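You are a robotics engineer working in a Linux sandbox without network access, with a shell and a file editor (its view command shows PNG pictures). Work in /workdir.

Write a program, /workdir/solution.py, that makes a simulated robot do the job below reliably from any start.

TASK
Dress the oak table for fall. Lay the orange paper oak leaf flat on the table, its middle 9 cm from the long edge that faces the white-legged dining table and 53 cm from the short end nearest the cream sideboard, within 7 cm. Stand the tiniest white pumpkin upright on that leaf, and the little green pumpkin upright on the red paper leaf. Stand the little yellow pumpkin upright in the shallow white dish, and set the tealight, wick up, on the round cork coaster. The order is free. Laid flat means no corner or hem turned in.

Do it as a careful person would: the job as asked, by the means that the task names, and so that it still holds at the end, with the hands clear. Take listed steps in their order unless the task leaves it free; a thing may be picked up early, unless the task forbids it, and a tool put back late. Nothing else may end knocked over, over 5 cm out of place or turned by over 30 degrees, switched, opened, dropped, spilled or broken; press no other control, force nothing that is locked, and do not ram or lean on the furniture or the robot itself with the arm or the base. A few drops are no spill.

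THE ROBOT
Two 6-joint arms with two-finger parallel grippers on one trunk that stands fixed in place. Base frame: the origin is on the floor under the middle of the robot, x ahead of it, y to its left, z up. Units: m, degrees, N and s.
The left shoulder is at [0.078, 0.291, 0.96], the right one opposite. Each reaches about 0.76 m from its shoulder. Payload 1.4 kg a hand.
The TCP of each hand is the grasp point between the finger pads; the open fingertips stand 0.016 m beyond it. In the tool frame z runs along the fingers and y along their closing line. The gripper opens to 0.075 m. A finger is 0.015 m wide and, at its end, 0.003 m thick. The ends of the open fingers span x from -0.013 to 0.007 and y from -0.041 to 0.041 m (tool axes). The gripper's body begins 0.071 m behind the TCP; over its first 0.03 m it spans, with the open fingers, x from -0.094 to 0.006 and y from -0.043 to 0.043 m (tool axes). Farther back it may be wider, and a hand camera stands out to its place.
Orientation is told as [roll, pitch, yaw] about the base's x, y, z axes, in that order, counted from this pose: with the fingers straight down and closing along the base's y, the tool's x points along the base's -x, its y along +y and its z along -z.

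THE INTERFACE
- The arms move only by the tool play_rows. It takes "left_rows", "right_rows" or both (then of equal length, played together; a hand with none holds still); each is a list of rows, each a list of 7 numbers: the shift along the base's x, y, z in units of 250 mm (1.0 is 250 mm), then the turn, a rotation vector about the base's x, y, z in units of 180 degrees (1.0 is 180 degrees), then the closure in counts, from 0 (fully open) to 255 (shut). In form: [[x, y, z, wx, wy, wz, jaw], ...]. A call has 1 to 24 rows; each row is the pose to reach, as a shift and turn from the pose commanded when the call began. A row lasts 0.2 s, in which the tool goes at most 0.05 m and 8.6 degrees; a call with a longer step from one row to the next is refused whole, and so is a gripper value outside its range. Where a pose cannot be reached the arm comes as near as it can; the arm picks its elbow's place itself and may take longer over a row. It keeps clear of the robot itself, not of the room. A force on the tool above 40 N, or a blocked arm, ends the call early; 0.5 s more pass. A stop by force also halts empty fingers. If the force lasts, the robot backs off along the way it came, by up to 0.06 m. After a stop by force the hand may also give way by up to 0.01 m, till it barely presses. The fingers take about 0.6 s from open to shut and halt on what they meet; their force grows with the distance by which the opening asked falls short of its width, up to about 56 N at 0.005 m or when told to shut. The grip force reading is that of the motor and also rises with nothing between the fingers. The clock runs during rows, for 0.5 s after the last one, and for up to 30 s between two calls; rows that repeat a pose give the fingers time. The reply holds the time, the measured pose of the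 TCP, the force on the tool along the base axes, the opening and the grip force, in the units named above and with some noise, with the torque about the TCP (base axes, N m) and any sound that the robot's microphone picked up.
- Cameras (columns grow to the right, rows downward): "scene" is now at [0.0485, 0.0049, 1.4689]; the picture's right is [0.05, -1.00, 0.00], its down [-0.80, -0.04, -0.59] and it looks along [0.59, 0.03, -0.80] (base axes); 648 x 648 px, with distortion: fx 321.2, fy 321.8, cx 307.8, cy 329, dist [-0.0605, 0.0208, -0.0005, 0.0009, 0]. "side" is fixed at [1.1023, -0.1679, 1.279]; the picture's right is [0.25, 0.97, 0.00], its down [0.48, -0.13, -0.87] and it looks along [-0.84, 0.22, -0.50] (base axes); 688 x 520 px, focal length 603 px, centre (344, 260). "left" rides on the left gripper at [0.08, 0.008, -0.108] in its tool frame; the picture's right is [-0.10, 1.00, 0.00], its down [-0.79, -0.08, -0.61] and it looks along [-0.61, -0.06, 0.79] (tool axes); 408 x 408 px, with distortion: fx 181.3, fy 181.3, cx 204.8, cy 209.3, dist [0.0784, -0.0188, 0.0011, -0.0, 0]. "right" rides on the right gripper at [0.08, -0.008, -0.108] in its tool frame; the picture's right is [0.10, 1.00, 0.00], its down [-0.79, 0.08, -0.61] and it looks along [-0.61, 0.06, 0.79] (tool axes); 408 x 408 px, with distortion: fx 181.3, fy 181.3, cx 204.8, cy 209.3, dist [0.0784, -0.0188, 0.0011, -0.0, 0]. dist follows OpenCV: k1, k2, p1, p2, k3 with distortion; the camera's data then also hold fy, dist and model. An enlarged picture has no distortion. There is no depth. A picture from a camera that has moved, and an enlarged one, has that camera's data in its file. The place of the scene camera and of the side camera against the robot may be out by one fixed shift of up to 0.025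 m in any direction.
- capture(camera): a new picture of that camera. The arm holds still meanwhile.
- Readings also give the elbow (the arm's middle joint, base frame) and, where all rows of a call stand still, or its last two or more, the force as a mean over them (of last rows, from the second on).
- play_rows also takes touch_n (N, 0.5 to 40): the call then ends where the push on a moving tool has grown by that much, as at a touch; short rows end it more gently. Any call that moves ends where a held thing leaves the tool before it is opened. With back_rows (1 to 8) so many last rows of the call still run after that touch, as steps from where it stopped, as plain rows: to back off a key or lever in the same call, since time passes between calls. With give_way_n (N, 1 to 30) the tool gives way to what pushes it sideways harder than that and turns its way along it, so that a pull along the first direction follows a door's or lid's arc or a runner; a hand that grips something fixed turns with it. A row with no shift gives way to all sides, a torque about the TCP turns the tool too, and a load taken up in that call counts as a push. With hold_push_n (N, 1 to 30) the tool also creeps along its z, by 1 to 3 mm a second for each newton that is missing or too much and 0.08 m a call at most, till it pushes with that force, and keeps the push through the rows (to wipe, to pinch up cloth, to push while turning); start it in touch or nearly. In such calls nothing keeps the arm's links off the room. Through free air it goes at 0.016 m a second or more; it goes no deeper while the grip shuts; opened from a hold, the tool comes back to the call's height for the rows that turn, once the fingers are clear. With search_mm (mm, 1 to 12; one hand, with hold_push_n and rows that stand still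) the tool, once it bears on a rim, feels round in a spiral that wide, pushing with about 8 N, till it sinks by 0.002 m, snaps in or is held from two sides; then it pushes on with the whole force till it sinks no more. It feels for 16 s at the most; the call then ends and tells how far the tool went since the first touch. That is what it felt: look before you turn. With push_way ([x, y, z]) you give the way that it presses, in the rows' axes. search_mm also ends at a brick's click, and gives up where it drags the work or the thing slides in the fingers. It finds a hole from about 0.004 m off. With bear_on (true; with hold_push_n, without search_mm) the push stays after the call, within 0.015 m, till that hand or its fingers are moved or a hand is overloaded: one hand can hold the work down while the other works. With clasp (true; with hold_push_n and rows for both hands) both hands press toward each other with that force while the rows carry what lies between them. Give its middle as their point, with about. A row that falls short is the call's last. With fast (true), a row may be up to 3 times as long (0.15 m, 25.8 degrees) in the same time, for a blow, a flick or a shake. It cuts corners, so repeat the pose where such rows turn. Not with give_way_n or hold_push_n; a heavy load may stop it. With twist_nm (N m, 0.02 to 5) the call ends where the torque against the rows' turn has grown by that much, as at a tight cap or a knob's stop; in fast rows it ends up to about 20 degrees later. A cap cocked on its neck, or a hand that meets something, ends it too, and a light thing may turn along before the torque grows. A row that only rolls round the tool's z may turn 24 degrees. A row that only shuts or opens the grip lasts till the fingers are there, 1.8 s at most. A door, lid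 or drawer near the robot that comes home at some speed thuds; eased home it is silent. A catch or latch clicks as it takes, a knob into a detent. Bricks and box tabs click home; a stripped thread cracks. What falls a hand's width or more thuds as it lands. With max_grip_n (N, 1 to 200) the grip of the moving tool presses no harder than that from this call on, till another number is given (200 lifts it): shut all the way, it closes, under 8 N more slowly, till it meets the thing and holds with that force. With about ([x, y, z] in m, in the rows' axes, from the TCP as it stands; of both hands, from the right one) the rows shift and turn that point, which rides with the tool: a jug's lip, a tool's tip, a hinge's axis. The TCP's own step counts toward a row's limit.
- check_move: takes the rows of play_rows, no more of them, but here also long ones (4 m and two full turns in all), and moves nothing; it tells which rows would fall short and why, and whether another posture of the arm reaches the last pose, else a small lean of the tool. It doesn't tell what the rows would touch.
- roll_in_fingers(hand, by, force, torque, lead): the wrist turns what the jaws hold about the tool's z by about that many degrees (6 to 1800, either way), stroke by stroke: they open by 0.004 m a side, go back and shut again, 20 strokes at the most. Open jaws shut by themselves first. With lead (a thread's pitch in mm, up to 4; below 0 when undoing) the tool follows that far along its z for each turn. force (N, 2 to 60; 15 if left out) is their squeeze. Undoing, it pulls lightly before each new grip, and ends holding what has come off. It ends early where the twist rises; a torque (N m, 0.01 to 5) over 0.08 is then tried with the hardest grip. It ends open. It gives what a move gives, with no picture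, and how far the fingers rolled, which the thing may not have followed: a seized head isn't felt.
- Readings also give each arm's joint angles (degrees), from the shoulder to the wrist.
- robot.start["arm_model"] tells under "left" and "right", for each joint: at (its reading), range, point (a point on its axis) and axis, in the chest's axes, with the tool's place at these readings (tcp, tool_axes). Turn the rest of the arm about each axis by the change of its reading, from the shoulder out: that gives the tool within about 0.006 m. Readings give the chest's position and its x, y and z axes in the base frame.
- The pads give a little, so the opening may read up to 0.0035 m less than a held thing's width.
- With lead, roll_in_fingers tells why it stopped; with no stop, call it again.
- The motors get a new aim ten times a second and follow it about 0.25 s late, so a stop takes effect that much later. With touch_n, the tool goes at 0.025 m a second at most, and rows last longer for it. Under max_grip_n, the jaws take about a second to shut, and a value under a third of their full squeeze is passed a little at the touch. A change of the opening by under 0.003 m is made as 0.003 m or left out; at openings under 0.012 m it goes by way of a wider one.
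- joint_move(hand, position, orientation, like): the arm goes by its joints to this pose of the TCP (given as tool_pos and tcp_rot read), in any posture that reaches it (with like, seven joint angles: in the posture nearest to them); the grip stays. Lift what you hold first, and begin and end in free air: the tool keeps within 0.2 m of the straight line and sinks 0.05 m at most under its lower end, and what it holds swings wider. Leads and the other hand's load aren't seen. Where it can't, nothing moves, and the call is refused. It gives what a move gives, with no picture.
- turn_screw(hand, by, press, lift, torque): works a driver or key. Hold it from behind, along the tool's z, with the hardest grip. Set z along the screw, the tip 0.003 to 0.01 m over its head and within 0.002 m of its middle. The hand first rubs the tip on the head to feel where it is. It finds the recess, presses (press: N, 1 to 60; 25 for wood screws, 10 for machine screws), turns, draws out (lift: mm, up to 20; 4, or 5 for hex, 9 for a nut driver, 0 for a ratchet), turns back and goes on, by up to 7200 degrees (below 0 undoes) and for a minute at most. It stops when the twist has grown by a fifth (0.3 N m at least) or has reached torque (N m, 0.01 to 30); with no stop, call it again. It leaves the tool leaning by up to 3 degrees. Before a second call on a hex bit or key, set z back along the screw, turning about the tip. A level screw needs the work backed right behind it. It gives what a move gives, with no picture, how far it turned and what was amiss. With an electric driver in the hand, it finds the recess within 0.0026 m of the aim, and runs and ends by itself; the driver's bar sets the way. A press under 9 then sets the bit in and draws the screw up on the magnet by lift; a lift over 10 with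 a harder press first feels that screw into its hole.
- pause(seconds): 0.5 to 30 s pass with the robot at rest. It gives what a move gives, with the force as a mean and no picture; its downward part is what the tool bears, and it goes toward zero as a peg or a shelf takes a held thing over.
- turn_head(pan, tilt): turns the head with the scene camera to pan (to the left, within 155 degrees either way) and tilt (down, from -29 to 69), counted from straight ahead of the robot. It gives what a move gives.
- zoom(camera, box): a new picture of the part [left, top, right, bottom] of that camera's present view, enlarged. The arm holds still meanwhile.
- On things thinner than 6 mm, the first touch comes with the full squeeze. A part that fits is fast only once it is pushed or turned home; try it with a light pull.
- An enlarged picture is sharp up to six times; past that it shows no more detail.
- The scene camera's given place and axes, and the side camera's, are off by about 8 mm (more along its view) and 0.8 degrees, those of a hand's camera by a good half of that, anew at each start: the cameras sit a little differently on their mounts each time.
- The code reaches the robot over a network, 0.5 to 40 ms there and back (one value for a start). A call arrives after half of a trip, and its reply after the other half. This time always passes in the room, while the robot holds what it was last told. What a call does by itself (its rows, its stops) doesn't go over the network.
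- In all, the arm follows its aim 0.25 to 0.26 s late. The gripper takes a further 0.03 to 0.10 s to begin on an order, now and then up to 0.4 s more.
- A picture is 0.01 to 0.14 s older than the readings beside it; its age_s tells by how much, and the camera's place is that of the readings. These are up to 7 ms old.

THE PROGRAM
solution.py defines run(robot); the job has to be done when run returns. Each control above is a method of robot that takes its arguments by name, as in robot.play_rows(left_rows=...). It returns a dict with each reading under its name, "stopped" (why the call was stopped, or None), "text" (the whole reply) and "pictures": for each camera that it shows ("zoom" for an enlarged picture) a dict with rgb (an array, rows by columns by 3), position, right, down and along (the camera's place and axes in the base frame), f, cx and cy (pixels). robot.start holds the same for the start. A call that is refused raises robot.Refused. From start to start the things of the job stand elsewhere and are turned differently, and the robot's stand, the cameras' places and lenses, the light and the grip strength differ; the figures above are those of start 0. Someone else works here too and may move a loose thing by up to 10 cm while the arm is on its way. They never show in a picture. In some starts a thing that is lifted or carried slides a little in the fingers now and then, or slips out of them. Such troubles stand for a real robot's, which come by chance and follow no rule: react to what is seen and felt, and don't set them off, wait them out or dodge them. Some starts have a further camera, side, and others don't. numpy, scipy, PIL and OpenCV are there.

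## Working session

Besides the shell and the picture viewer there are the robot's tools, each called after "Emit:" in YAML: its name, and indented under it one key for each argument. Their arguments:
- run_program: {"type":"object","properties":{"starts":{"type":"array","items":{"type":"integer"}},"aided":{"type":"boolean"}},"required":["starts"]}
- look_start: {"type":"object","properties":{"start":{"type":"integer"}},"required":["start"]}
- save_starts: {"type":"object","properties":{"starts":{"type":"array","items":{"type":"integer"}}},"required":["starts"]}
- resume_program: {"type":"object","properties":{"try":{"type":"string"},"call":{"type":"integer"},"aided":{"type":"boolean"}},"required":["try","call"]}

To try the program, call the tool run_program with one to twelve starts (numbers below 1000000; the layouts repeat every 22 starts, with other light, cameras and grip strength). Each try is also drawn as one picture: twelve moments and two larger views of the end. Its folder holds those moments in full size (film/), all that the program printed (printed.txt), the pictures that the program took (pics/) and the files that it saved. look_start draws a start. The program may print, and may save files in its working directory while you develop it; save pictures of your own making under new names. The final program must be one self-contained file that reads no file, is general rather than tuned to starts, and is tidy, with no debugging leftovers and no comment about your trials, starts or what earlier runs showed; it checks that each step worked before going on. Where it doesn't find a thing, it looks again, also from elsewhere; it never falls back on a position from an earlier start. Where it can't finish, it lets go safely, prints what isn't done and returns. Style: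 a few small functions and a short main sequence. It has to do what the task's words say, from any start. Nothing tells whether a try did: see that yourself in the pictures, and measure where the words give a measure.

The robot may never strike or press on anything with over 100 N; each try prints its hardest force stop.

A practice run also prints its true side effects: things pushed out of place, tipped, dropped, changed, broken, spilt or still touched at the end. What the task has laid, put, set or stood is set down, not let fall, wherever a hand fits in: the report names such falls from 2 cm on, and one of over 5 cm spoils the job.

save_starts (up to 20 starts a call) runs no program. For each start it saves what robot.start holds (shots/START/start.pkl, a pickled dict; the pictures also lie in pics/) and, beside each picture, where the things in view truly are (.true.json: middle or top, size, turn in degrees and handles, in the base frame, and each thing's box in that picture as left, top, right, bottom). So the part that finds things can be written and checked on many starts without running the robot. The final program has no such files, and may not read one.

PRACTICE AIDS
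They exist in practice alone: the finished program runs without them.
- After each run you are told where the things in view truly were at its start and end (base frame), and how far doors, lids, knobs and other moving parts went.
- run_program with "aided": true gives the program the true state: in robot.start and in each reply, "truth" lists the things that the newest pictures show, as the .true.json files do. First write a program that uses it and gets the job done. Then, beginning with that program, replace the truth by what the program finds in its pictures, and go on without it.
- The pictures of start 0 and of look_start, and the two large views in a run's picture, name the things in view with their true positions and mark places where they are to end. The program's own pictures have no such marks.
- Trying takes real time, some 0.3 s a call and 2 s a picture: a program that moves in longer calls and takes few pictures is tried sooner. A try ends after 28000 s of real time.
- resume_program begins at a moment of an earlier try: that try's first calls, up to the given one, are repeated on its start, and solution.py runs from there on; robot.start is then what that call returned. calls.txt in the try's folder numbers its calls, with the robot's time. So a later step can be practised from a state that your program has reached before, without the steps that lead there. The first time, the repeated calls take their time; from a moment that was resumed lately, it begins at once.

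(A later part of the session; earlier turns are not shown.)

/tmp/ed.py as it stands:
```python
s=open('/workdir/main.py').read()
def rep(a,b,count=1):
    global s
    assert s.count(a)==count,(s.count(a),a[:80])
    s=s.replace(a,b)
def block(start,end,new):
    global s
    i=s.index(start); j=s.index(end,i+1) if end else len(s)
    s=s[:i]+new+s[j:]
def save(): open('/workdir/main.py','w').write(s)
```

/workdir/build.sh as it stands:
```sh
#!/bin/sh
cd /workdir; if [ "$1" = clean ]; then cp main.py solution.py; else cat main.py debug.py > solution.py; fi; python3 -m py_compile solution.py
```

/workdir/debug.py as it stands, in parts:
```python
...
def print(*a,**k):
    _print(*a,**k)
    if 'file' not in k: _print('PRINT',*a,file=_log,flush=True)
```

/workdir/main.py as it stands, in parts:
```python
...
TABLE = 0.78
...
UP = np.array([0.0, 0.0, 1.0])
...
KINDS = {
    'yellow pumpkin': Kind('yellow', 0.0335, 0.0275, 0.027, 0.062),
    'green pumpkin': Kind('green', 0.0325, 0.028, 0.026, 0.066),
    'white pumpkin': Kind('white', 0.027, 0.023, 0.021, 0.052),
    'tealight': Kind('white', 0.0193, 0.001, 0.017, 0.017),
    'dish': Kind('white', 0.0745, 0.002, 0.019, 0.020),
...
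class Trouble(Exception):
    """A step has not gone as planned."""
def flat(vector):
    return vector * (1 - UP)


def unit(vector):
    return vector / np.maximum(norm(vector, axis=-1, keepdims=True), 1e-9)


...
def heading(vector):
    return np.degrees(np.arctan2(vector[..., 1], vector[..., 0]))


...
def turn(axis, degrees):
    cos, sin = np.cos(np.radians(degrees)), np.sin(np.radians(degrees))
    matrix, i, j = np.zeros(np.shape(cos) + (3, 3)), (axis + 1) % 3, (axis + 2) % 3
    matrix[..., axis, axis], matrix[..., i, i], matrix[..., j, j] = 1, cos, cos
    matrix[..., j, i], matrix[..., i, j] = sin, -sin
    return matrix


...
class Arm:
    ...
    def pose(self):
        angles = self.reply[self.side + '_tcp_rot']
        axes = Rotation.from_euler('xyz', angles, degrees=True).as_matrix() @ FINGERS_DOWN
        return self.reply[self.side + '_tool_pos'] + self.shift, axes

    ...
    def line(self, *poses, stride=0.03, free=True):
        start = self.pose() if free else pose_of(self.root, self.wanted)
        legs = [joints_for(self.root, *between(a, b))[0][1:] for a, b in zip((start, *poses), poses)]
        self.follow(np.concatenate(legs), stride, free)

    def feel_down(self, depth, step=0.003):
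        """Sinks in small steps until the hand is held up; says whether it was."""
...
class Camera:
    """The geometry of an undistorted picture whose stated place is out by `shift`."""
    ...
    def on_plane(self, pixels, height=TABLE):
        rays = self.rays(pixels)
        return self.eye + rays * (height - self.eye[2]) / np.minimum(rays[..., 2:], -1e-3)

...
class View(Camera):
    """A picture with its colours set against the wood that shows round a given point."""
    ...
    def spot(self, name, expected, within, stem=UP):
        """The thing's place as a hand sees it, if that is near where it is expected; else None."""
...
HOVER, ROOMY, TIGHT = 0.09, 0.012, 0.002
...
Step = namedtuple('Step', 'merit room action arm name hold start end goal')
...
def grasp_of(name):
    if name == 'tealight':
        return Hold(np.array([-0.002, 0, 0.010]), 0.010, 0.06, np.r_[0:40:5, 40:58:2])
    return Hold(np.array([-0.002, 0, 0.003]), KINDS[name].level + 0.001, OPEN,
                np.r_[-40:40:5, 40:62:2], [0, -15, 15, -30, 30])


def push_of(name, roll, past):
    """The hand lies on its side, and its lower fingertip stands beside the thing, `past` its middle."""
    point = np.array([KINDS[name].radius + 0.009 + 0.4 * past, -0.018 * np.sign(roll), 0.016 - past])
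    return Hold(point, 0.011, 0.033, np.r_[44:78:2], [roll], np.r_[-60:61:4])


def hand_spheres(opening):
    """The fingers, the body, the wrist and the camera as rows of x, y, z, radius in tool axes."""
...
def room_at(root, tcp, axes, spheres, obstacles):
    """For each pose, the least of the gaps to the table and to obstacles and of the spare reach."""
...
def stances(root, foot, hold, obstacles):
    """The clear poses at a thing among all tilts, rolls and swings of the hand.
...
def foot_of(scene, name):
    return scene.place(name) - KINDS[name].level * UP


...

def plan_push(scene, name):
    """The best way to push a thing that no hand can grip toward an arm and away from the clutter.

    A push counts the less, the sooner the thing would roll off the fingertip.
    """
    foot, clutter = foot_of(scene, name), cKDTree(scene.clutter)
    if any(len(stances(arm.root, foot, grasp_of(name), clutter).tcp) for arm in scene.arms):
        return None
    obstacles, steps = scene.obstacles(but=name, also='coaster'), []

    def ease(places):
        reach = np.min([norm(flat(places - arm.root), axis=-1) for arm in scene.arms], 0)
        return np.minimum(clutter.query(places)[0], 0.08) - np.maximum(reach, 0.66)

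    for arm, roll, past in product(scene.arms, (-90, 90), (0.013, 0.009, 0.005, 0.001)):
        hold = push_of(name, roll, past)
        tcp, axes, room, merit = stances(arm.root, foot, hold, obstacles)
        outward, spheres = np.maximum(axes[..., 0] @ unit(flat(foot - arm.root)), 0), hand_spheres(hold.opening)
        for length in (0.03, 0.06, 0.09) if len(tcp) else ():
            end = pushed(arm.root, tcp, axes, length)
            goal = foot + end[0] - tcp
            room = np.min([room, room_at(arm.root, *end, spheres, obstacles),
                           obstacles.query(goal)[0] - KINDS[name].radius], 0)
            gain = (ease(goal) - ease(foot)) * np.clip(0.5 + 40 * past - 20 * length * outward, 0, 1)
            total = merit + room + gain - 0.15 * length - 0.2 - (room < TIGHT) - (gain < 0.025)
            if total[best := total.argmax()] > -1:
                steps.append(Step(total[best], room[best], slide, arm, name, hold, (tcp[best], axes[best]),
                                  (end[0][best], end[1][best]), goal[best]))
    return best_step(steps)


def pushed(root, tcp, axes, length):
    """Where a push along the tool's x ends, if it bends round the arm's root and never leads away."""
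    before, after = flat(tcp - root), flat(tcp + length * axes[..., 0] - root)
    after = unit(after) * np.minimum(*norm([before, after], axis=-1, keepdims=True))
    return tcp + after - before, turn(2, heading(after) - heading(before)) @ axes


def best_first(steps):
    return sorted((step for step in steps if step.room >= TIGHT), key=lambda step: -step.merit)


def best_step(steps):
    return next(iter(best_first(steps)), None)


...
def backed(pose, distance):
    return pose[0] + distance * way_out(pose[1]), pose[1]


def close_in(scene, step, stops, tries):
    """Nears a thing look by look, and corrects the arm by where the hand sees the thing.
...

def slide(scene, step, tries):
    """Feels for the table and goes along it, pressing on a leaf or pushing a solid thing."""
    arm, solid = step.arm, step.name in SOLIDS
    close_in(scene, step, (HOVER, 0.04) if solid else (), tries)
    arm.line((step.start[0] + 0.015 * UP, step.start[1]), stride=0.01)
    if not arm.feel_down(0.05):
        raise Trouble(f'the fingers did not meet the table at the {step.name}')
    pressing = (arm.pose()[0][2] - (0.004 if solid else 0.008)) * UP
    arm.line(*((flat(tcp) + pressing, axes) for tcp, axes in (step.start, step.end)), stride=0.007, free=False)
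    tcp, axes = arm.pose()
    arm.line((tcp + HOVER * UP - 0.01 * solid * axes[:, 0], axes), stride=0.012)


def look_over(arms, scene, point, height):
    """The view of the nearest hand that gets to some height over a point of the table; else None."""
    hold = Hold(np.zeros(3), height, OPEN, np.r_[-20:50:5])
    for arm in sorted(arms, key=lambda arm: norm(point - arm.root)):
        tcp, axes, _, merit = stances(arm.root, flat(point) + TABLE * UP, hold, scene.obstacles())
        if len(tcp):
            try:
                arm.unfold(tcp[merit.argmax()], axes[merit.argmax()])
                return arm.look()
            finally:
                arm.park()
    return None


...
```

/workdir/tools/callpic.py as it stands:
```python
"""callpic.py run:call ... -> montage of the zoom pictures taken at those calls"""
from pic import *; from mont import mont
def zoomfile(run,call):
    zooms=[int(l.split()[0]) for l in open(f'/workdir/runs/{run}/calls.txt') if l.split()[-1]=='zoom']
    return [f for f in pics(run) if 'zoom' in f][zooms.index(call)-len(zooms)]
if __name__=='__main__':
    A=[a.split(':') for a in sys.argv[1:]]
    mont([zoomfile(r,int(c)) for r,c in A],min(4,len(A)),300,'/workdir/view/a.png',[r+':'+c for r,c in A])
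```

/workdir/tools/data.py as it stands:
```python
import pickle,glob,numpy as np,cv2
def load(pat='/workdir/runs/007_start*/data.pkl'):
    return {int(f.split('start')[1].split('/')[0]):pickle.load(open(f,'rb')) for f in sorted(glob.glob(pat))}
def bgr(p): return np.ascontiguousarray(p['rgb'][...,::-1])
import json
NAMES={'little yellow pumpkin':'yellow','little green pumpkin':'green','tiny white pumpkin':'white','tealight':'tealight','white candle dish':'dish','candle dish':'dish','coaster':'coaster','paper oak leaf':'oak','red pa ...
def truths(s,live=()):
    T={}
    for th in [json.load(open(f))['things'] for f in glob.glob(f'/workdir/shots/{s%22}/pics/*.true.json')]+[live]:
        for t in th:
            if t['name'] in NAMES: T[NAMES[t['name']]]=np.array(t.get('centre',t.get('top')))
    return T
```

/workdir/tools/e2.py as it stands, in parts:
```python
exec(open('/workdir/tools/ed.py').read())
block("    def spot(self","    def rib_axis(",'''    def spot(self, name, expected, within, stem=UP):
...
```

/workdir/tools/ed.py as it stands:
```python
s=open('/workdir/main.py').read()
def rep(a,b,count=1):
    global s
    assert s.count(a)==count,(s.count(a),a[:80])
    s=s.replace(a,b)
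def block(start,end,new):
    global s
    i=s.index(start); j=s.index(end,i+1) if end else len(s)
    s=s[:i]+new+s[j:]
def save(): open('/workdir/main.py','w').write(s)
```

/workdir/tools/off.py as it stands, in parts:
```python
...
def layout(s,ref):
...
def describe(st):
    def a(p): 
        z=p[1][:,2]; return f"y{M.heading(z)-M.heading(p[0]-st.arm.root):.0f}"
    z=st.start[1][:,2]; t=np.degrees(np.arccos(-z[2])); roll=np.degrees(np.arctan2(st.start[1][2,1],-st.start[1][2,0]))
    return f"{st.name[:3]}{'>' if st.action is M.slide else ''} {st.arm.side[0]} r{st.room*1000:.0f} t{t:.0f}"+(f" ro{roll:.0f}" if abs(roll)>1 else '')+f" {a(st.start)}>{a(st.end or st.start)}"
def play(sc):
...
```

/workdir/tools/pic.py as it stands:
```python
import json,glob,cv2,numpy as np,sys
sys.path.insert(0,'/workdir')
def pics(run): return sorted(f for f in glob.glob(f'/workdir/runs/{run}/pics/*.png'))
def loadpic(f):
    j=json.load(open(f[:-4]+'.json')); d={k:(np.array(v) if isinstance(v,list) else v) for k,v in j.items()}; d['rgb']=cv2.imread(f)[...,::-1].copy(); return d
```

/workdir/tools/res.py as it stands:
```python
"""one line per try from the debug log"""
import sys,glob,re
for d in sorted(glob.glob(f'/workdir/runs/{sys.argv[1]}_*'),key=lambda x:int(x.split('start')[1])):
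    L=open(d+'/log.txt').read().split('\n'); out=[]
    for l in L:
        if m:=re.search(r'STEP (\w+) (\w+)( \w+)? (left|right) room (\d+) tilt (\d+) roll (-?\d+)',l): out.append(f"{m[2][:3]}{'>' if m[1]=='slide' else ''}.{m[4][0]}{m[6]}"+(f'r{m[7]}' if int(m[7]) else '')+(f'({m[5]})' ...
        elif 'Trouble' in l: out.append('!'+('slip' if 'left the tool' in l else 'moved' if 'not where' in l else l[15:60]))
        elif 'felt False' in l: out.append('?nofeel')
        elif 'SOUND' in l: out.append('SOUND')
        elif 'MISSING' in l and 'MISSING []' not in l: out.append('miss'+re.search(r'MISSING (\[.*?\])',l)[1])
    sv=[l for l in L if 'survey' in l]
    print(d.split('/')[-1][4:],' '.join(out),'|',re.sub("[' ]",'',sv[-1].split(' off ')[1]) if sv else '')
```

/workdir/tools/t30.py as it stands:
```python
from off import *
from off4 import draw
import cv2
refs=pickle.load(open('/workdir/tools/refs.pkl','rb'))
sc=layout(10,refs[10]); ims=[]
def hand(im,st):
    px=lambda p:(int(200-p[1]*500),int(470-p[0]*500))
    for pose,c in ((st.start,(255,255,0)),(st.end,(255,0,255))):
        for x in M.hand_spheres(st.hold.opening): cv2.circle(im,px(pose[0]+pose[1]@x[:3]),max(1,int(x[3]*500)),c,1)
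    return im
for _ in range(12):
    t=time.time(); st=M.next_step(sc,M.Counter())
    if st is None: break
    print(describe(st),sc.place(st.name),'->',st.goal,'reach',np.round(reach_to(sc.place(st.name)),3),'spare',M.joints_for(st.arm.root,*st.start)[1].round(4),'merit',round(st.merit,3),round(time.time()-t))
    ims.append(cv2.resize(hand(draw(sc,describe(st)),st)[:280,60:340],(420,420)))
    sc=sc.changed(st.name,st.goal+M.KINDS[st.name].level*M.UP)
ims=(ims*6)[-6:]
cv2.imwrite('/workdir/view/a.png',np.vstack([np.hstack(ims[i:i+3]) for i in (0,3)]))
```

View /workdir/view/a.png

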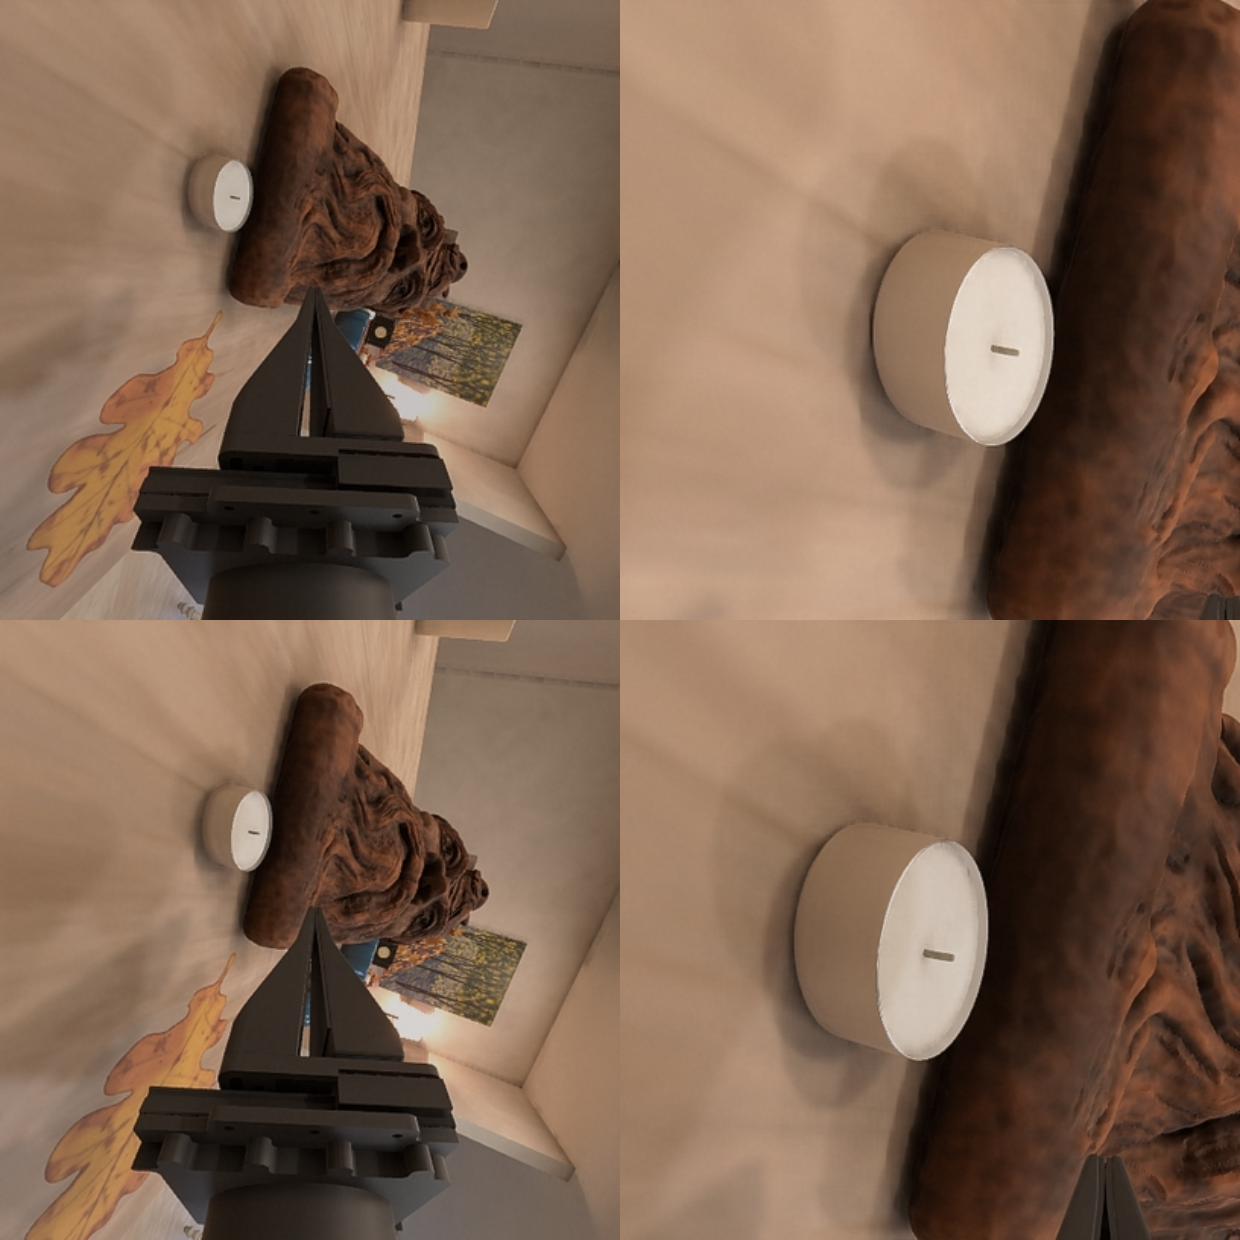

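```bash
cd /workdir/tools; cat > t33.py <<'EOF'
from callpic import *
import main as M, pickle
from main import *
np.set_printoptions(precision=1,suppress=True,linewidth=200)
run='034_start10'; T=np.array([.774,-.011,.797])
for whole,close,edge in ((262,263,[(275,85),(258,170),(230,290)]),(265,266,[(283,90),(262,210),(245,310)])):
    v=View(loadpic(zoomfile(run,close)),0,T); p=v.spot('tealight',T,.1); sh=T-p
    pic=loadpic(zoomfile(run,whole)); c=Camera(pic,sh); k=pic['rgb'].shape[0]/620
    E=c.on_plane(np.array(edge)*k,TABLE+.002); print(sh*1000,(E-T)*1000,'dist along 135 normal',(E-T)@unit(np.array([1,-1,0.]))*1000)
import off
refs=pickle.load(open('/workdir/tools/refs.pkl','rb')); sc=off.layout(10,refs[10]); P=sc.clutter[sc.clutter[:,2]<.79]-T
n=P@unit(np.array([1,-1,0.])); a=P@unit(np.array([1,1,0.]))
for lo in np.arange(-.07,.07,.012): m=(a>lo)&(a<lo+.012)&(n>0); print(round(lo*1000),(n[m].min()*1000).round() if m.any() else '')
print(E@unit(np.array([1,1,0.]))-T@unit(np.array([1,1,0.])))
EOF
python3 t33.py
```

```text
[  3.7  -4.8 -18. ] [[ 95.2  25.4 -15. ]
 [ 56.4 -14.  -15. ]
 [ -9.8 -72.5 -15. ]] dist along 135 normal [49.3 49.7 44.4]
[  3.7  -2.8 -18.1] [[ 80.5  26.  -15. ]
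 [ 35.2 -24.  -15. ]
 [ -8.7 -73.7 -15. ]] dist along 135 normal [38.5 41.9 46. ]
-70 241.0
-58 43.0
-46 37.0
-34 37.0
-22 31.0
-10 31.0
2 31.0
14 37.0
26 31.0
38 37.0
50 37.0
62 37.0
[ 0.075  0.008 -0.058]
```

```bash
cd /workdir; cat > /tmp/e1.py <<'EOF'
exec(open('/workdir/tools/ed.py').read())
rep("""    obstacles, steps = scene.obstacles(but=name, also='coaster'), []

    def ease""","""    less_shadows = scene.clutter + 0.008 * unit(flat(scene.clutter - foot))
    obstacles, steps = scene._replace(clutter=less_shadows).obstacles(but=name, also='coaster'), []

    def ease""")
save()
EOF
python3 /tmp/e1.py; ./build.sh; cd tools; export OMP_NUM_THREADS=1; python3 t30.py
```

```text
tea> r r4 t74 ro90 y-6>y-6 [ 0.774 -0.011  0.797] -> [0.752 0.044 0.78 ] reach [0.779 0.77 ] spare 0.0031 merit -0.18 2
gre l r24 t20 y0>y10 [0.563 0.16  0.806] -> [0.477 0.322 0.78 ] reach [0.522 0.682] spare 0.0459 merit 0.023 6
oak> r r6 t48 y0>y-13 [ 0.759 -0.229  0.78 ] -> [ 0.638 -0.114  0.78 ] reach [0.877 0.703] spare 0.0076 merit 0.001 1
whi r r24 t40 y0>y-0 [ 0.606 -0.025  0.801] -> [ 0.638 -0.114  0.78 ] reach [0.635 0.611] spare 0.0426 merit 0.022 4
tea> r r2 t74 ro90 y-10>y-10 [0.752 0.044 0.797] -> [0.712 0.121 0.78 ] reach [0.738 0.772] spare -0.0025 merit -0.188 3
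tea l r14 t48 y-0>y0 [0.712 0.121 0.797] -> [0.679 0.184 0.786] reach [0.676 0.776] spare 0.0139 merit 0.015 0
yel l r16 t20 y71>y-0 [0.335 0.238 0.807] -> [0.431 0.106 0.786] reach [0.282 0.604] spare 0.2469 merit 0.019 13
```

Emit:
run_program:
  starts: [10,32]
  aided: true

```text
start 10: the program ran to its end; ended at 458 s after 275 calls; force stops 0; side effects: none; picture: runs/035_start10/film.png
truly, at the start (base frame, m): paper oak leaf middle [0.759, -0.229, 0.78], its own corners [[0.849, -0.201, 0.78], [0.698, -0.197, 0.78], [0.715, -0.276, 0.78], [0.819, -0.256, 0.78]], 100% lying open; table edge near the pumpkin candle top [0.629, -0.106, 0.78], turned -135.0 degrees; tiny white pumpkin middle [0.606, -0.025, 0.806], turned 36.0 degrees; tealight middle [0.774, -0.011, 0.788], turned -38.0 degrees; coaster top [0.679, 0.184, 0.786], turned -135.0 degrees; little green pumpkin middle [0.563, 0.16, 0.813], turned 131.0 degrees; red paper leaf middle [0.477, 0.322, 0.78], its own corners [[0.529, 0.402, 0.78], [0.411, 0.305, 0.78], [0.476, 0.257, 0.78], [0.541, 0.338, 0.78]], 100% lying open; little yellow pumpkin middle [0.335, 0.238, 0.811], turned 122.0 degrees; candle dish top [0.431, 0.106, 0.786], turned -135.0 degrees; white candle dish middle [0.431, 0.106, 0.79], turned -135.0 degrees; coaster middle [0.679, 0.184, 0.783], turned -135.0 degrees
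truly, at the end (base frame, m): paper oak leaf middle [0.655, -0.115, 0.78], its own corners [[0.746, -0.085, 0.78], [0.595, -0.084, 0.78], [0.612, -0.162, 0.78], [0.716, -0.141, 0.78]], 100% lying open; table edge near the pumpkin candle top [0.629, -0.106, 0.78], turned -135.0 degrees; tiny white pumpkin middle [0.657, -0.11, 0.806], turned 27.0 degrees; tealight middle [0.768, 0.039, 0.788], turned -42.0 degrees; coaster top [0.679, 0.184, 0.786], turned -135.0 degrees; little green pumpkin middle [0.481, 0.32, 0.813], turned 140.0 degrees; red paper leaf middle [0.478, 0.322, 0.78], its own corners [[0.529, 0.402, 0.78], [0.411, 0.305, 0.78], [0.476, 0.257, 0.78], [0.541, 0.338, 0.78]], 100% lying open; little yellow pumpkin middle [0.432, 0.104, 0.817], turned 107.0 degrees; candle dish top [0.431, 0.106, 0.786], turned -135.0 degrees
truly, parts that move: lighter gas slider slides from 0 (shut) to 12 (open) mm: 0 at the start, 0 to 0 on the way, 0 at the end
Trouble: the left arm stopped in row 8 (left hand): the held thing left the tool; the commanded pose is now the measured one
Not in place: tealight.

start 32: the program ran to its end; ended at 420 s after 251 calls; force stops 0; side effects: none; picture: runs/035_start32/film.png
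truly, at the start (base frame, m): paper oak leaf middle [0.759, -0.229, 0.78], its own corners [[0.849, -0.201, 0.78], [0.698, -0.197, 0.78], [0.715, -0.276, 0.78], [0.819, -0.256, 0.78]], 100% lying open; table edge near the pumpkin candle top [0.629, -0.106, 0.78], turned -135.0 degrees; tiny white pumpkin middle [0.606, -0.025, 0.806], turned 36.0 degrees; tealight middle [0.774, -0.011, 0.788], turned -38.0 degrees; coaster top [0.679, 0.184, 0.786], turned -135.0 degrees; little green pumpkin middle [0.563, 0.16, 0.813], turned 131.0 degrees; red paper leaf middle [0.477, 0.322, 0.78], its own corners [[0.529, 0.402, 0.78], [0.411, 0.305, 0.78], [0.476, 0.257, 0.78], [0.541, 0.338, 0.78]], 100% lying open; little yellow pumpkin middle [0.335, 0.238, 0.811], turned 122.0 degrees; candle dish top [0.431, 0.106, 0.786], turned -135.0 degrees; white candle dish middle [0.431, 0.106, 0.79], turned -135.0 degrees; coaster middle [0.679, 0.184, 0.783], turned -135.0 degrees
truly, at the end (base frame, m): paper oak leaf middle [0.656, -0.116, 0.78], its own corners [[0.747, -0.088, 0.78], [0.596, -0.085, 0.78], [0.612, -0.163, 0.78], [0.717, -0.144, 0.78]], 100% lying open; table edge near the pumpkin candle top [0.629, -0.106, 0.78], turned -135.0 degrees; tiny white pumpkin middle [0.658, -0.115, 0.806], turned 45.0 degrees; tealight middle [0.778, 0.015, 0.788], turned -45.0 degrees; coaster top [0.679, 0.184, 0.786], turned -135.0 degrees; little green pumpkin middle [0.48, 0.323, 0.813], turned 156.0 degrees; red paper leaf middle [0.48, 0.322, 0.78], its own corners [[0.531, 0.402, 0.78], [0.414, 0.305, 0.78], [0.478, 0.257, 0.78], [0.544, 0.338, 0.78]], 100% lying open; little yellow pumpkin middle [0.431, 0.106, 0.817], turned 167.0 degrees; candle dish top [0.431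, 0.106, 0.786], turned -135.0 degrees
truly, parts that move: lighter gas slider slides from 0 (shut) to 12 (open) mm: 0 at the start, 0 to 0 on the way, 0 at the end
Not in place: tealight.
```

```bash
cd /workdir; python3 tools/res.py 035; for s in 10 32; do echo == $s; sed -e 's/array//g' runs/035_start$s/log.txt | grep -v stem | awk '/STEP slide tealight/{f=1} f{print} /survey/{f=0}' | cut -c1-190; done
```

```text
start10 tea>.r74r90(4) tea>.r72r90(4) tea>.r72r90(4) gre.l20 !slip gre.l20 oak>.r46(10) whi.r40 yel.l15 | {tea:171,gre:4,oak:24,whi:6,yel:1}tilts{}tipped{}
start32 tea>.r74r90(4) tea>.r74r90(2) tea>.r70r90(2) gre.l20 oak>.r46(8) whi.r40 yel.l20 | {tea:196,gre:4,oak:26,whi:6,yel:2}tilts{}tipped{}
== 10
[51 76s] STEP slide tealight right room 4 tilt 74 roll 90 from [771.7 -56.7 811.4] to [731.4  55.5 780.1]
[54 90s]    move z 896.4 err [1.5 1.1 4.6] dq [0.07, 0.03, -0.66, 0.03, -0.07, -0.27] F [1.1, 1.1, 2.2] w 32.9
[56 90s]   spot tealight (([ 0.3, -1.4, -0.5]), 'dz -0.5', 'vs true', ([ -6., -17.]))
[57 92s]    move z 851.4 err [0.5 0.3 4.2] dq [0.03, -0.36, 0.09, -0.13, -0.07, -0.07] F [-16.2, -4.0, 3.5] w 32.9
[59 92s]   spot tealight (([-3.3, -1.1, -1.2]), 'dz -1.1', 'vs true', ([-10., -16.]))
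[60 94s]    move z 828.9 err [0.7 0.  2.5] dq [-0.0, -0.08, -0.07, -0.25, -0.04, -0.08] F [-11.3, -3.6, 3.0] w 32.9
[61 95s]    touch z 830.8 err [1.6 0.3 7.4] dq [-0.0, -0.33, 0.07, -0.94, -0.04, -0.05] F [-12.1, -2.7, 3.9] w 32.9
[62 96s]    touch z 828.8 err [2.3 0.6 8.4] dq [0.0, -0.02, -0.63, -0.75, -0.04, -0.04] F [-11.6, -3.4, 3.4] w 32.7
[62 96s]   felt True z 828.8
[63 99s]    touch z 825.5 err [ 0.7 -1.1  0.7] dq [-0.09, -0.08, -0.27, 0.65, -0.03, 0.1] F [-7.4, -5.0, 3.3] w 32.9
[64 101s]    move z 912.6 err [-1.6  1.  -2.9] dq [0.12, -0.25, 0.92, -0.36, 0.01, 0.09] F [-9.5, -3.9, -0.9] w 32.9
[67 117s]    move z 1048.5 err [-3.3 -2.7  1.4] dq [-0.3, 0.67, -0.8, -0.17, 0.14, -0.09] F [-3.0, -3.1, 3.7] w 32.9
[75 121s] survey shift 4.0 [ -1. -20.   3.] [  2. -19. -18.] yel[ -8. -14.] gre[ -8. -14.] dis[ -7. -12.] coa[ -8. -15.] oak[ -7. -18.] red[ -5. -17.] whi[ -6. -15.] tea[ -6. -15.] MISSING [
[75 121s] STEP slide tealight right room 4 tilt 72 roll 90 from [772.7 -56.4 811.5] to [731.9  55.6 780. ]
[78 135s]    move z 894.6 err [ 0.4 -1.2  2.8] dq [-0.06, -0.31, 0.28, -0.37, -0.15, -0.25] F [-0.4, -0.4, 3.5] w 32.9
[80 135s]   spot tealight (([2.5, 2.2, 1.6]), 'dz 1.5', 'vs true', ([ -4., -13.]))
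[81 137s]    move z 849.9 err [-0.1 -1.5  2.7] dq [-0.1, -0.58, 0.58, -0.1, -0.02, -0.3] F [-11.1, -3.6, 2.3] w 32.9
[83 137s]   spot tealight (([-3. ,  0.3, -1.6]), 'dz -1.6', 'vs true', ([ -9., -15.]))
[84 141s]    move z 828.0 err [ 0.9 -1.2  1.6] dq [-0.15, 0.11, -0.45, 0.15, 0.22, -0.38] F [-9.0, -3.2, 2.6] w 32.9
[85 141s]    touch z 827.3 err [ 2.  -0.7  3.9] dq [-0.14, 0.47, -1.09, -0.28, 0.22, -0.35] F [-10.4, -3.2, 2.3] w 32.9
[86 142s]    touch z 827.0 err [ 2.6 -0.6  6.6] dq [-0.15, 0.35, -1.0, -0.75, 0.23, -0.34] F [-8.7, -2.6, 2.4] w 32.9
[86 142s]   felt True z 827.0
[87 145s]    touch z 823.0 err [ 0.8 -0.6  0. ] dq [-0.08, 0.45, -0.95, 0.5, 0.07, -0.13] F [-3.3, -2.1, 0.4] w 32.9
[88 149s]    move z 913.8 err [-0.6  0.8  0.8] dq [0.15, -0.38, 0.59, -0.21, -0.33, 0.11] F [0.8, 1.4, -2.1] w 32.9
[91 164s]    move z 1047.5 err [-1.4 -1.   0.4] dq [-0.12, 0.18, -0.19, -0.19, 0.05, -0.11] F [-1.2, -3.0, 2.2] w 32.9
[99 168s] survey shift 4.0 [ -1. -20.   3.] [  2. -22. -18.] yel[ -8. -14.] tea[ -6. -16.] dis[ -7. -12.] coa[ -7. -15.] oak[ -7. -18.] gre[ -8. -14.] red[ -5. -17.] whi[ -6. -15.] MISSING [
[99 168s] STEP slide tealight right room 4 tilt 72 roll 90 from [774.8 -52.1 809.3] to [743.   33.9 780.3]
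[102 183s]    move z 890.5 err [-1.3 -0.2  0.8] dq [-0.05, -0.42, 0.52, -0.01, 0.26, -0.28] F [-6.0, -3.1, 2.7] w 32.9
[104 183s]   spot tealight (([2.6, 0.1, 0.5]), 'dz 0.8', 'vs true', ([ -4., -16.]))
[105 185s]    move z 845.9 err [-0.3  0.   0.8] dq [0.01, -0.21, 0.11, 0.2, 0.02, -0.2] F [-15.2, -5.2, 4.0] w 32.9
[107 185s]   spot tealight (([-0.8, -2.9, -0.4]), 'dz -0.1', 'vs true', ([ -7., -19.]))
[108 188s]    move z 824.1 err [-0.8  1.4 -0.3] dq [0.19, -0.28, 0.71, -0.52, -0.32, -0.01] F [-9.9, -2.7, 3.1] w 32.9
[109 189s]    touch z 824.3 err [1.3 1.6 2.9] dq [0.17, 0.51, -0.81, -0.69, -0.4, -0.01] F [1.2, 1.5, -1.4] w 32.9
[110 190s]    touch z 819.8 err [0.7 1.1 1.4] dq [0.15, 0.3, -0.41, -0.47, -0.4, -0.06] F [-8.3, -2.8, 2.3] w 32.9
[111 191s]    touch z 817.6 err [1.  1.3 2.2] dq [0.16, 0.46, -0.94, -0.11, -0.4, -0.06] F [-14.0, -5.1, 3.6] w 32.9
[112 192s]    touch z 816.0 err [1.3 1.6 3.6] dq [0.17, 0.42, -0.87, -0.44, -0.4, 0.0] F [0.6, 0.6, 0.6] w 32.9
[113 193s]    touch z 810.3 err [0.9 1.6 0.9] dq [0.15, 0.27, -0.23, -0.63, -0.27, 0.0] F [7.4, 3.6, -2.2] w 32.9
[114 194s]    touch z 810.4 err [1.  2.6 4. ] dq [0.19, 0.09, 0.0, -1.3, -0.11, -0.03] F [-7.0, -1.9, 2.9] w 32.9
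[115 195s]    touch z 801.6 err [-0.2  1.9 -1.9] dq [0.11, 0.66, 0.43, -2.51, 0.1, 0.09] F [-5.7, -1.3, 2.8] w 32.7
[116 196s]    touch z 801.8 err [0.1 1.6 1.3] dq [0.05, 0.14, 0.6, -1.95, 0.27, 0.07] F [-7.6, -2.0, 2.4] w 32.7
[117 196s]    touch z 801.2 err [0.8 2.1 3.6] dq [0.11, 0.2, 0.0, -1.52, 0.11, 0.1] F [-11.2, -4.2, 4.5] w 32.9
[117 196s]   felt True z 801.2
[118 199s]    touch z 802.9 err [2.5 0.  5.5] dq [-0.07, 0.07, 0.0, -1.59, 0.01, 0.1] F [10.0, 3.7, -3.9] w 32.7
[119 203s]    move z 896.5 err [-0.4  1.1  3.7] dq [0.06, -0.26, -0.22, 0.38, 0.13, -0.05] F [11.0, 3.9, -3.4] w 32.9
[123 220s]    move z 1048.4 err [-0.5 -2.   1.3] dq [0.05, 0.31, -0.5, -0.0, 0.18, 0.04] F [-1.1, -5.0, 3.8] w 32.9
[131 224s] survey shift 4.0 [ -1. -20.   3.] [  0. -19. -18.] yel[ -8. -14.] gre[ -8. -14.] tea[ -7. -15.] coa[ -7. -15.] oak[ -5. -18.] dis[ -7. -12.] red[ -5. -18.] whi[ -6. -15.] MISSING 
== 32
[51 77s] STEP slide tealight right room 4 tilt 74 roll 90 from [769.5 -64.7 811.6] to [744.6  20.6 780.3]
[54 92s]    move z 893.8 err [1.1 0.1 1.8] dq [-0.05, 0.14, -0.35, -0.2, 0.1, -0.16] F [1.6, 0.2, 3.1] w 33.1
[56 92s]   spot tealight (([-0.6, -1.6, -0. ]), 'dz 0.3', 'vs true', ([ -7., -25.]))
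[57 93s]    move z 850.6 err [0.3 0.3 3.2] dq [0.06, -0.29, 0.08, -0.09, -0.19, -0.07] F [-14.1, -4.4, 3.4] w 33.1
[59 93s]   spot tealight (([-1.2, -2.5, -0.9]), 'dz -0.6', 'vs true', ([ -8., -25.]))
[60 95s]    move z 828.8 err [-0.1  1.4  2.2] dq [0.2, -0.22, 0.31, -0.48, -0.42, -0.01] F [-9.6, -2.9, 1.8] w 33.1
[61 96s]    touch z 828.0 err [1.5 1.5 4.4] dq [0.13, 0.31, -0.74, -0.57, -0.23, 0.01] F [-15.7, -3.7, 3.6] w 33.1
[62 97s]    touch z 826.7 err [1.5 1.6 6.1] dq [0.11, 0.07, -0.65, -0.43, -0.12, -0.02] F [-9.1, -2.2, 3.8] w 33.1
[63 97s]    touch z 827.9 err [ 2.3  3.1 10.3] dq [0.16, 0.14, -1.37, -0.17, 0.04, 0.02] F [6.4, 2.2, 0.4] w 33.1
[63 97s]   felt True z 827.9
[64 100s]    touch z 826.1 err [ 1.6 -2.   2.2] dq [-0.17, -0.08, -0.24, 0.22, -0.06, 0.12] F [1.1, -0.2, 0.2] w 33.1
[65 102s]    move z 916.2 err [-0.9  1.8  0.1] dq [0.2, -0.2, 0.65, -0.74, -0.22, -0.05] F [9.3, 4.3, -2.2] w 33.1
[68 115s]    move z 1045.9 err [-1.7 -1.  -1.8] dq [-0.3, 0.53, -0.07, -0.16, 0.29, -0.19] F [-0.1, -1.8, 0.8] w 33.1
[76 119s] survey shift 4.0 [  3. -32.   1.] [ -0. -25. -17.] yel[ -6. -23.] gre[ -7. -23.] coa[ -8. -23.] oak[ -5. -25.] whi[ -4. -24.] dis[ -5. -22.] red[ -5. -27.] tea[ -7. -23.] MISSING [
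[76 119s] STEP slide tealight right room 2 tilt 74 roll 90 from [775.2 -62.6 810.6] to [744.   23.4 780.4]
[79 134s]    move z 891.8 err [-0.6 -0.1  0.9] dq [0.01, -0.24, 0.33, -0.19, 0.01, -0.21] F [0.2, 0.6, 2.7] w 33.1
[81 134s]   spot tealight (([1.7, 2.1, 0.4]), 'dz 0.7', 'vs true', ([ -5., -21.]))
[82 136s]    move z 847.4 err [-0.1 -1.2  1.1] dq [-0.05, -0.39, 0.61, -0.32, -0.16, -0.26] F [-3.5, -1.2, 0.9] w 33.1
[84 136s]   spot tealight (([-2.8, -0. , -0.4]), 'dz -0.1', 'vs true', ([-10., -23.]))
[85 140s]    move z 829.3 err [ 0.5 -1.2  3.7] dq [-0.07, -0.82, 1.28, -0.96, -0.11, -0.16] F [-8.9, -2.9, 2.3] w 33.1
[86 141s]    touch z 829.2 err [ 1.8 -0.5  6.5] dq [-0.07, -0.18, 0.02, -1.14, -0.03, -0.26] F [-5.0, -2.2, 3.9] w 33.1
[87 142s]    touch z 828.8 err [ 2.1 -0.8  9.1] dq [-0.1, -0.55, 0.29, -1.14, 0.01, -0.26] F [-13.1, -4.0, 6.2] w 33.1
[87 142s]   felt True z 828.8
[88 144s]    touch z 822.3 err [-0.1 -0.4 -2.6] dq [-0.06, 0.1, 0.0, 0.3, 0.13, -0.05] F [0.0, 0.8, -0.8] w 33.1
[89 148s]    move z 921.6 err [-0.3  1.   9.3] dq [0.17, -1.02, 0.43, 0.08, -0.42, 0.25] F [8.2, 3.1, -0.4] w 33.1
[92 163s]    move z 1047.4 err [-1.7 -1.2 -0.4] dq [-0.27, 0.1, 0.1, -0.5, 0.23, -0.06] F [-0.2, -1.9, 1.7] w 33.1
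[100 167s] survey shift 4.0 [  3. -32.   1.] [  1. -27. -17.] yel[ -7. -23.] gre[ -7. -23.] coa[ -8. -23.] oak[ -5. -25.] dis[ -5. -22.] red[ -5. -27.] whi[ -4. -24.] tea[ -7. -23.] MISSING 
[100 167s] STEP slide tealight right room 2 tilt 70 roll 90 from [774.4 -62.6 810.5] to [744.   22.9 780.2]
[103 182s]    move z 888.9 err [-0.8 -0.1 -2. ] dq [0.03, -0.03, 0.47, -0.44, -0.09, -0.39] F [-3.4, -1.0, 3.0] w 33.1
[105 182s]   spot tealight (([3.1, 1.7, 1.4]), 'dz 1.6', 'vs true', ([ -4., -21.]))
[106 184s]    move z 845.5 err [ 0.1 -0.5 -0.7] dq [-0.03, 0.08, -0.11, 0.13, -0.02, -0.09] F [-15.8, -5.3, 3.4] w 33.1
[108 184s]   spot tealight (([-1.3, -2. , -1.4]), 'dz -1.2', 'vs true', ([ -9., -25.]))
[109 189s]    move z 830.2 err [1.8 1.2 4.5] dq [0.1, -0.08, 0.0, -0.92, -0.26, -0.07] F [-12.8, -4.0, 3.1] w 33.1
[110 189s]    touch z 819.3 err [ 0.3  0.4 -3.4] dq [0.04, 0.46, 0.0, -0.66, -0.06, 0.01] F [-10.8, -3.2, 3.5] w 33.1
[111 190s]    touch z 816.7 err [-0.   0.4 -3. ] dq [0.05, 0.28, 0.0, -0.18, -0.1, -0.06] F [-0.9, 0.3, 2.1] w 33.1
[112 191s]    touch z 812.0 err [-1.1  1.8 -4.7] dq [0.08, 0.58, 0.0, -0.69, 0.31, -0.01] F [9.1, 2.8, -2.6] w 33.1
[113 192s]    touch z 803.0 err [ -2.9   1.5 -10.8] dq [0.08, 0.66, 0.7, -0.87, 0.42, -0.02] F [10.3, 4.2, -3.2] w 33.1
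[114 192s]    touch z 803.5 err [-2.2  1.7 -7.3] dq [0.08, 0.31, 1.28, -1.79, 0.44, 0.04] F [9.6, 3.7, -1.7] w 33.1
[115 193s]    touch z 803.0 err [-2.2  1.7 -4.8] dq [0.08, -0.18, 1.73, -1.76, 0.44, 0.04] F [-5.4, -1.6, 1.4] w 33.1
[116 194s]    touch z 802.6 err [-1.9  1.9 -2.3] dq [0.09, -0.41, 1.6, -1.4, 0.43, 0.05] F [-13.2, -3.4, 4.3] w 33.1
[117 195s]    touch z 802.6 err [-1.3  2.1  0.7] dq [0.09, -0.54, 1.38, -1.24, 0.43, 0.04] F [-8.5, -2.9, 3.2] w 33.1
[118 195s]    touch z 802.6 err [0.1 2.6 3.6] dq [0.09, -0.03, 0.0, -0.77, 0.42, 0.02] F [4.3, 1.8, 0.8] w 33.1
[118 195s]   felt True z 802.6
[119 198s]    touch z 803.4 err [ 3.7 -4.3  4.2] dq [-0.4, -0.21, 0.0, -0.39, -0.05, 0.09] F [4.2, 0.6, -0.2] w 33.1
[120 201s]    move z 895.2 err [0.5 1.3 1.8] dq [0.08, 0.38, -0.93, 0.25, -0.02, -0.11] F [2.2, 1.2, -2.8] w 33.1
[123 217s]    move z 1047.1 err [-1.4 -1.1 -0.7] dq [-0.17, 0.31, -0.08, -0.23, 0.13, -0.06] F [-1.2, -1.9, 2.3] w 33.1
[131 221s] survey shift 4.0 [  3. -32.   1.] [ -1. -27. -17.] yel[ -6. -23.] gre[ -7. -23.] tea[ -7. -23.] coa[ -8. -23.] oak[ -5. -25.] dis[ -5. -22.] red[ -5. -27.] whi[ -4. -24.] MISSING 
```

```bash
cd /workdir
cat > /tmp/e1.py <<'EOF'
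exec(open('/workdir/tools/ed.py').read())
block("def slide(scene, step, tries):","def look_over",'''def slide(scene, step, tries):
    arm, (start, axes), (end, _) = step.arm, step.start, step.end
    close_in(scene, step, (), tries)
    arm.line((start + 0.018 * UP, axes), stride=0.01)
    if not arm.feel_down(0.05):
        raise Trouble(f'the fingers did not meet the {step.name}')
    pressing = (arm.pose()[0][2] - 0.008) * UP
    arm.line((flat(start) + pressing, axes), (flat(end) + pressing, axes), stride=0.008, free=False)
    arm.line((arm.pose()[0] + HOVER * UP, axes), stride=0.012)


def push(scene, step, tries):
    """Sets a fingertip on the table short of the thing, slips it in beside it and sweeps."""
    close_in(scene, step, (HOVER, 0.04), tries)
    way = (landing(*step.start), step.start, step.end)
    step.arm.line(*((tcp - 0.01 * UP, axes) for tcp, axes in way), stride=0.005, free=False)
    step.arm.line(backed(step.arm.pose(), HOVER), stride=0.012)


''')
block("def plan_push(scene, name):","def best_first",'''def plan_push(scene, name):
    """The best way to push a thing that no hand can grip toward an arm and away from the clutter.

    The thing moves square to the finger, and slips off its tip if that leads away from the arm.
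    """
    foot, clutter, steps = foot_of(scene, name), cKDTree(scene.clutter), []
    if any(len(stances(arm.root, foot, grasp_of(name), clutter).tcp) for arm in scene.arms):
        return None
    less_shadows = scene.clutter + 0.008 * unit(flat(scene.clutter - foot))
    obstacles = scene._replace(clutter=less_shadows).obstacles(but=name, also='coaster')

    def ease(places):
        reach = np.min([norm(flat(places - arm.root), axis=-1) for arm in scene.arms], 0)
        return np.minimum(clutter.query(places)[0], 0.055) - np.maximum(reach, 0.66)

    for arm, roll, past in product(scene.arms, (-90, 90), (0.013, 0.009, 0.005, 0.001)):
        hold = push_of(name, roll, past)
        tcp, axes, room, merit = stances(arm.root, foot, hold, obstacles)
        spheres, away = hand_spheres(hold.opening), axes[..., 0] @ unit(flat(foot - arm.root))
        room = np.minimum(room, room_at(arm.root, *landing(tcp, axes), spheres, obstacles))
        for length in (0.03, 0.06, 0.09) if len(tcp) else ():
            end = pushed(arm.root, tcp, axes, length + 0.005)
            goal = foot + unit(axes + end[1])[..., 0] * np.c_[np.minimum(length, past / np.maximum(away, 0.01))]
            room = np.min([room, room_at(arm.root, *end, spheres, obstacles),
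                           obstacles.query(goal)[0] - KINDS[name].radius], 0)
            gain = ease(goal) - ease(foot)
            total = merit + room + gain + 0.5 * past - 0.02 * length - 0.2 - (room < TIGHT) - (gain < 0.012)
            if total[best := total.argmax()] > -1:
                steps.append(Step(total[best], room[best], push, arm, name, hold, (tcp[best], axes[best]),
                                  (end[0][best], end[1][best]), goal[best]))
    return best_step(steps)


def landing(tcp, axes):
    return tcp - 0.02 * flat(axes[..., 2]), axes


def pushed(root, tcp, axes, length):
    """Where a push along the tool's x ends, if it bends round the arm's root and never leads away."""
    before, after = flat(tcp - root), flat(tcp + length * axes[..., 0] - root)
    after = unit(after) * np.minimum(*norm([before, after], axis=-1, keepdims=True))
    return tcp + after - before, turn(2, heading(after) - heading(before)) @ axes


''')
rep("unit(axes + end[1])[..., 0]","unit((axes + end[1])[..., 0])")
save()
EOF
python3 /tmp/e1.py; ./build.sh; cd tools; sed -i "s/'>' if st.action is M.slide else ''/'~' if st.action is M.slide else '>' if st.action is M.push else ''/" off.py; sed -i "s/'>' if m\[1\]=='slide' else ''/'~' if m[1]=='slide' else '>' if m[1]=='push' else ''/" res.py; export OMP_NUM_THREADS=1; sed -i "s/'spare',M/'past',round(.016-st.hold.point[2],3),'len',np.linalg.norm(st.end[0]-st.start[0]).round(3),'spare',M/" t30.py; python3 t30.py
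```

```text
tea> r r2 t72 ro90 y-14>y-14 [ 0.774 -0.011  0.797] -> [0.772 0.007 0.78 ] reach [0.779 0.77 ] past 0.005 len 0.034 spare 0.0042 merit -0.187 2
tea> r r3 t74 ro90 y-10>y-10 [0.772 0.007 0.797] -> [0.766 0.03  0.78 ] reach [0.77  0.775] past 0.005 len 0.034 spare -0.0015 merit -0.178 2
gre l r24 t20 y-10>y0 [0.563 0.16  0.806] -> [0.477 0.322 0.78 ] reach [0.522 0.682] past 0.013 len 0.182 spare 0.0452 merit 0.023 7
oak~ r r6 t48 y-10>y-23 [ 0.759 -0.229  0.78 ] -> [ 0.638 -0.114  0.78 ] reach [0.877 0.703] past 0.0 len 0.167 spare 0.0051 merit 0.001 2
whi r r24 t35 y-0>y0 [ 0.606 -0.025  0.801] -> [ 0.638 -0.114  0.78 ] reach [0.635 0.611] past 0.013 len 0.094 spare 0.0224 merit 0.022 5
tea> l r2 t72 ro-90 y-6>y-6 [0.766 0.03  0.797] -> [ 0.723 -0.049  0.78 ] reach [0.756 0.78 ] past 0.001 len 0.095 spare -0.0026 merit -0.165 2
tea> l r5 t68 ro-90 y5>y5 [ 0.723 -0.049  0.797] -> [ 0.688 -0.131  0.78 ] reach [0.749 0.709] past 0.013 len 0.093 spare 0.0053 merit -0.136 4
tea r r11 t46 y-30>y-0 [ 0.688 -0.131  0.797] -> [0.587 0.035 0.78 ] reach [0.762 0.65 ] past 0.006 len 0.189 spare 0.0116 merit -0.013 4
tea l r24 t40 y0>y0 [0.587 0.035 0.797] -> [0.679 0.184 0.786] reach [0.589 0.624] past 0.006 len 0.173 spare 0.0697 merit 0.021 0
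yel l r16 t20 y-61>y-0 [0.335 0.238 0.807] -> [0.431 0.106 0.786] reach [0.282 0.604] past 0.013 len 0.163 spare 0.2539 merit 0.019 15
```

```bash
cd /workdir; cat > /tmp/e1.py <<'EOF'
exec(open('/workdir/tools/ed.py').read())
rep("scene.clutter + 0.008 * unit","scene.clutter + 0.012 * unit")
rep("""        for length in (0.03, 0.06, 0.09) if len(tcp) else ():
            end = pushed(arm.root, tcp, axes, length + 0.005)
            goal = foot + unit((axes + end[1])[..., 0]) * np.c_[np.minimum(length, past / np.maximum(away, 0.01))]
""","""        until_off = (past + 0.003) / np.maximum(away + 0.07, 0.01)
        for length in (0.03, 0.06, 0.09) if len(tcp) else ():
            end = pushed(arm.root, tcp, axes, length + 0.005)
            goal = foot + np.minimum(length, until_off)[:, None] * unit((axes + end[1])[..., 0])
""")
save()
EOF
python3 /tmp/e1.py; ./build.sh; cd tools; export OMP_NUM_THREADS=1; python3 t30.py
```

```text
tea> r r4 t72 ro90 y-10>y-10 [ 0.774 -0.011  0.797] -> [0.768 0.017 0.78 ] reach [0.779 0.77 ] past 0.005 len 0.034 spare 0.0013 merit -0.168 2
gre l r24 t20 y0>y10 [0.563 0.16  0.806] -> [0.477 0.322 0.78 ] reach [0.522 0.682] past 0.013 len 0.182 spare 0.0459 merit 0.023 6
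oak~ r r6 t48 y0>y-13 [ 0.759 -0.229  0.78 ] -> [ 0.638 -0.114  0.78 ] reach [0.877 0.703] past 0.0 len 0.167 spare 0.0076 merit 0.001 1
whi r r24 t40 y0>y-0 [ 0.606 -0.025  0.801] -> [ 0.638 -0.114  0.78 ] reach [0.635 0.611] past 0.013 len 0.094 spare 0.0426 merit 0.022 4
tea> l r2 t72 ro-90 y-2>y-2 [0.768 0.017 0.797] -> [ 0.744 -0.034  0.78 ] reach [0.763 0.776] past 0.001 len 0.095 spare -0.0021 merit -0.189 3
tea> l r2 t74 ro-90 y-2>y-2 [ 0.744 -0.034  0.797] -> [ 0.699 -0.113  0.78 ] reach [0.761 0.734] past 0.005 len 0.095 spare -0.0029 merit -0.123 4
tea r r14 t46 y-10>y0 [ 0.699 -0.113  0.797] -> [0.565 0.014 0.78 ] reach [0.761 0.666] past 0.006 len 0.181 spare 0.0142 merit -0.012 5
tea l r24 t40 y0>y-10 [0.565 0.014 0.797] -> [0.679 0.184 0.786] reach [0.581 0.595] past 0.006 len 0.203 spare 0.0784 merit 0.021 0
yel l r16 t20 y61>y-0 [0.335 0.238 0.807] -> [0.431 0.106 0.786] reach [0.282 0.604] past 0.013 len 0.16 spare 0.2539 merit 0.019 14
```

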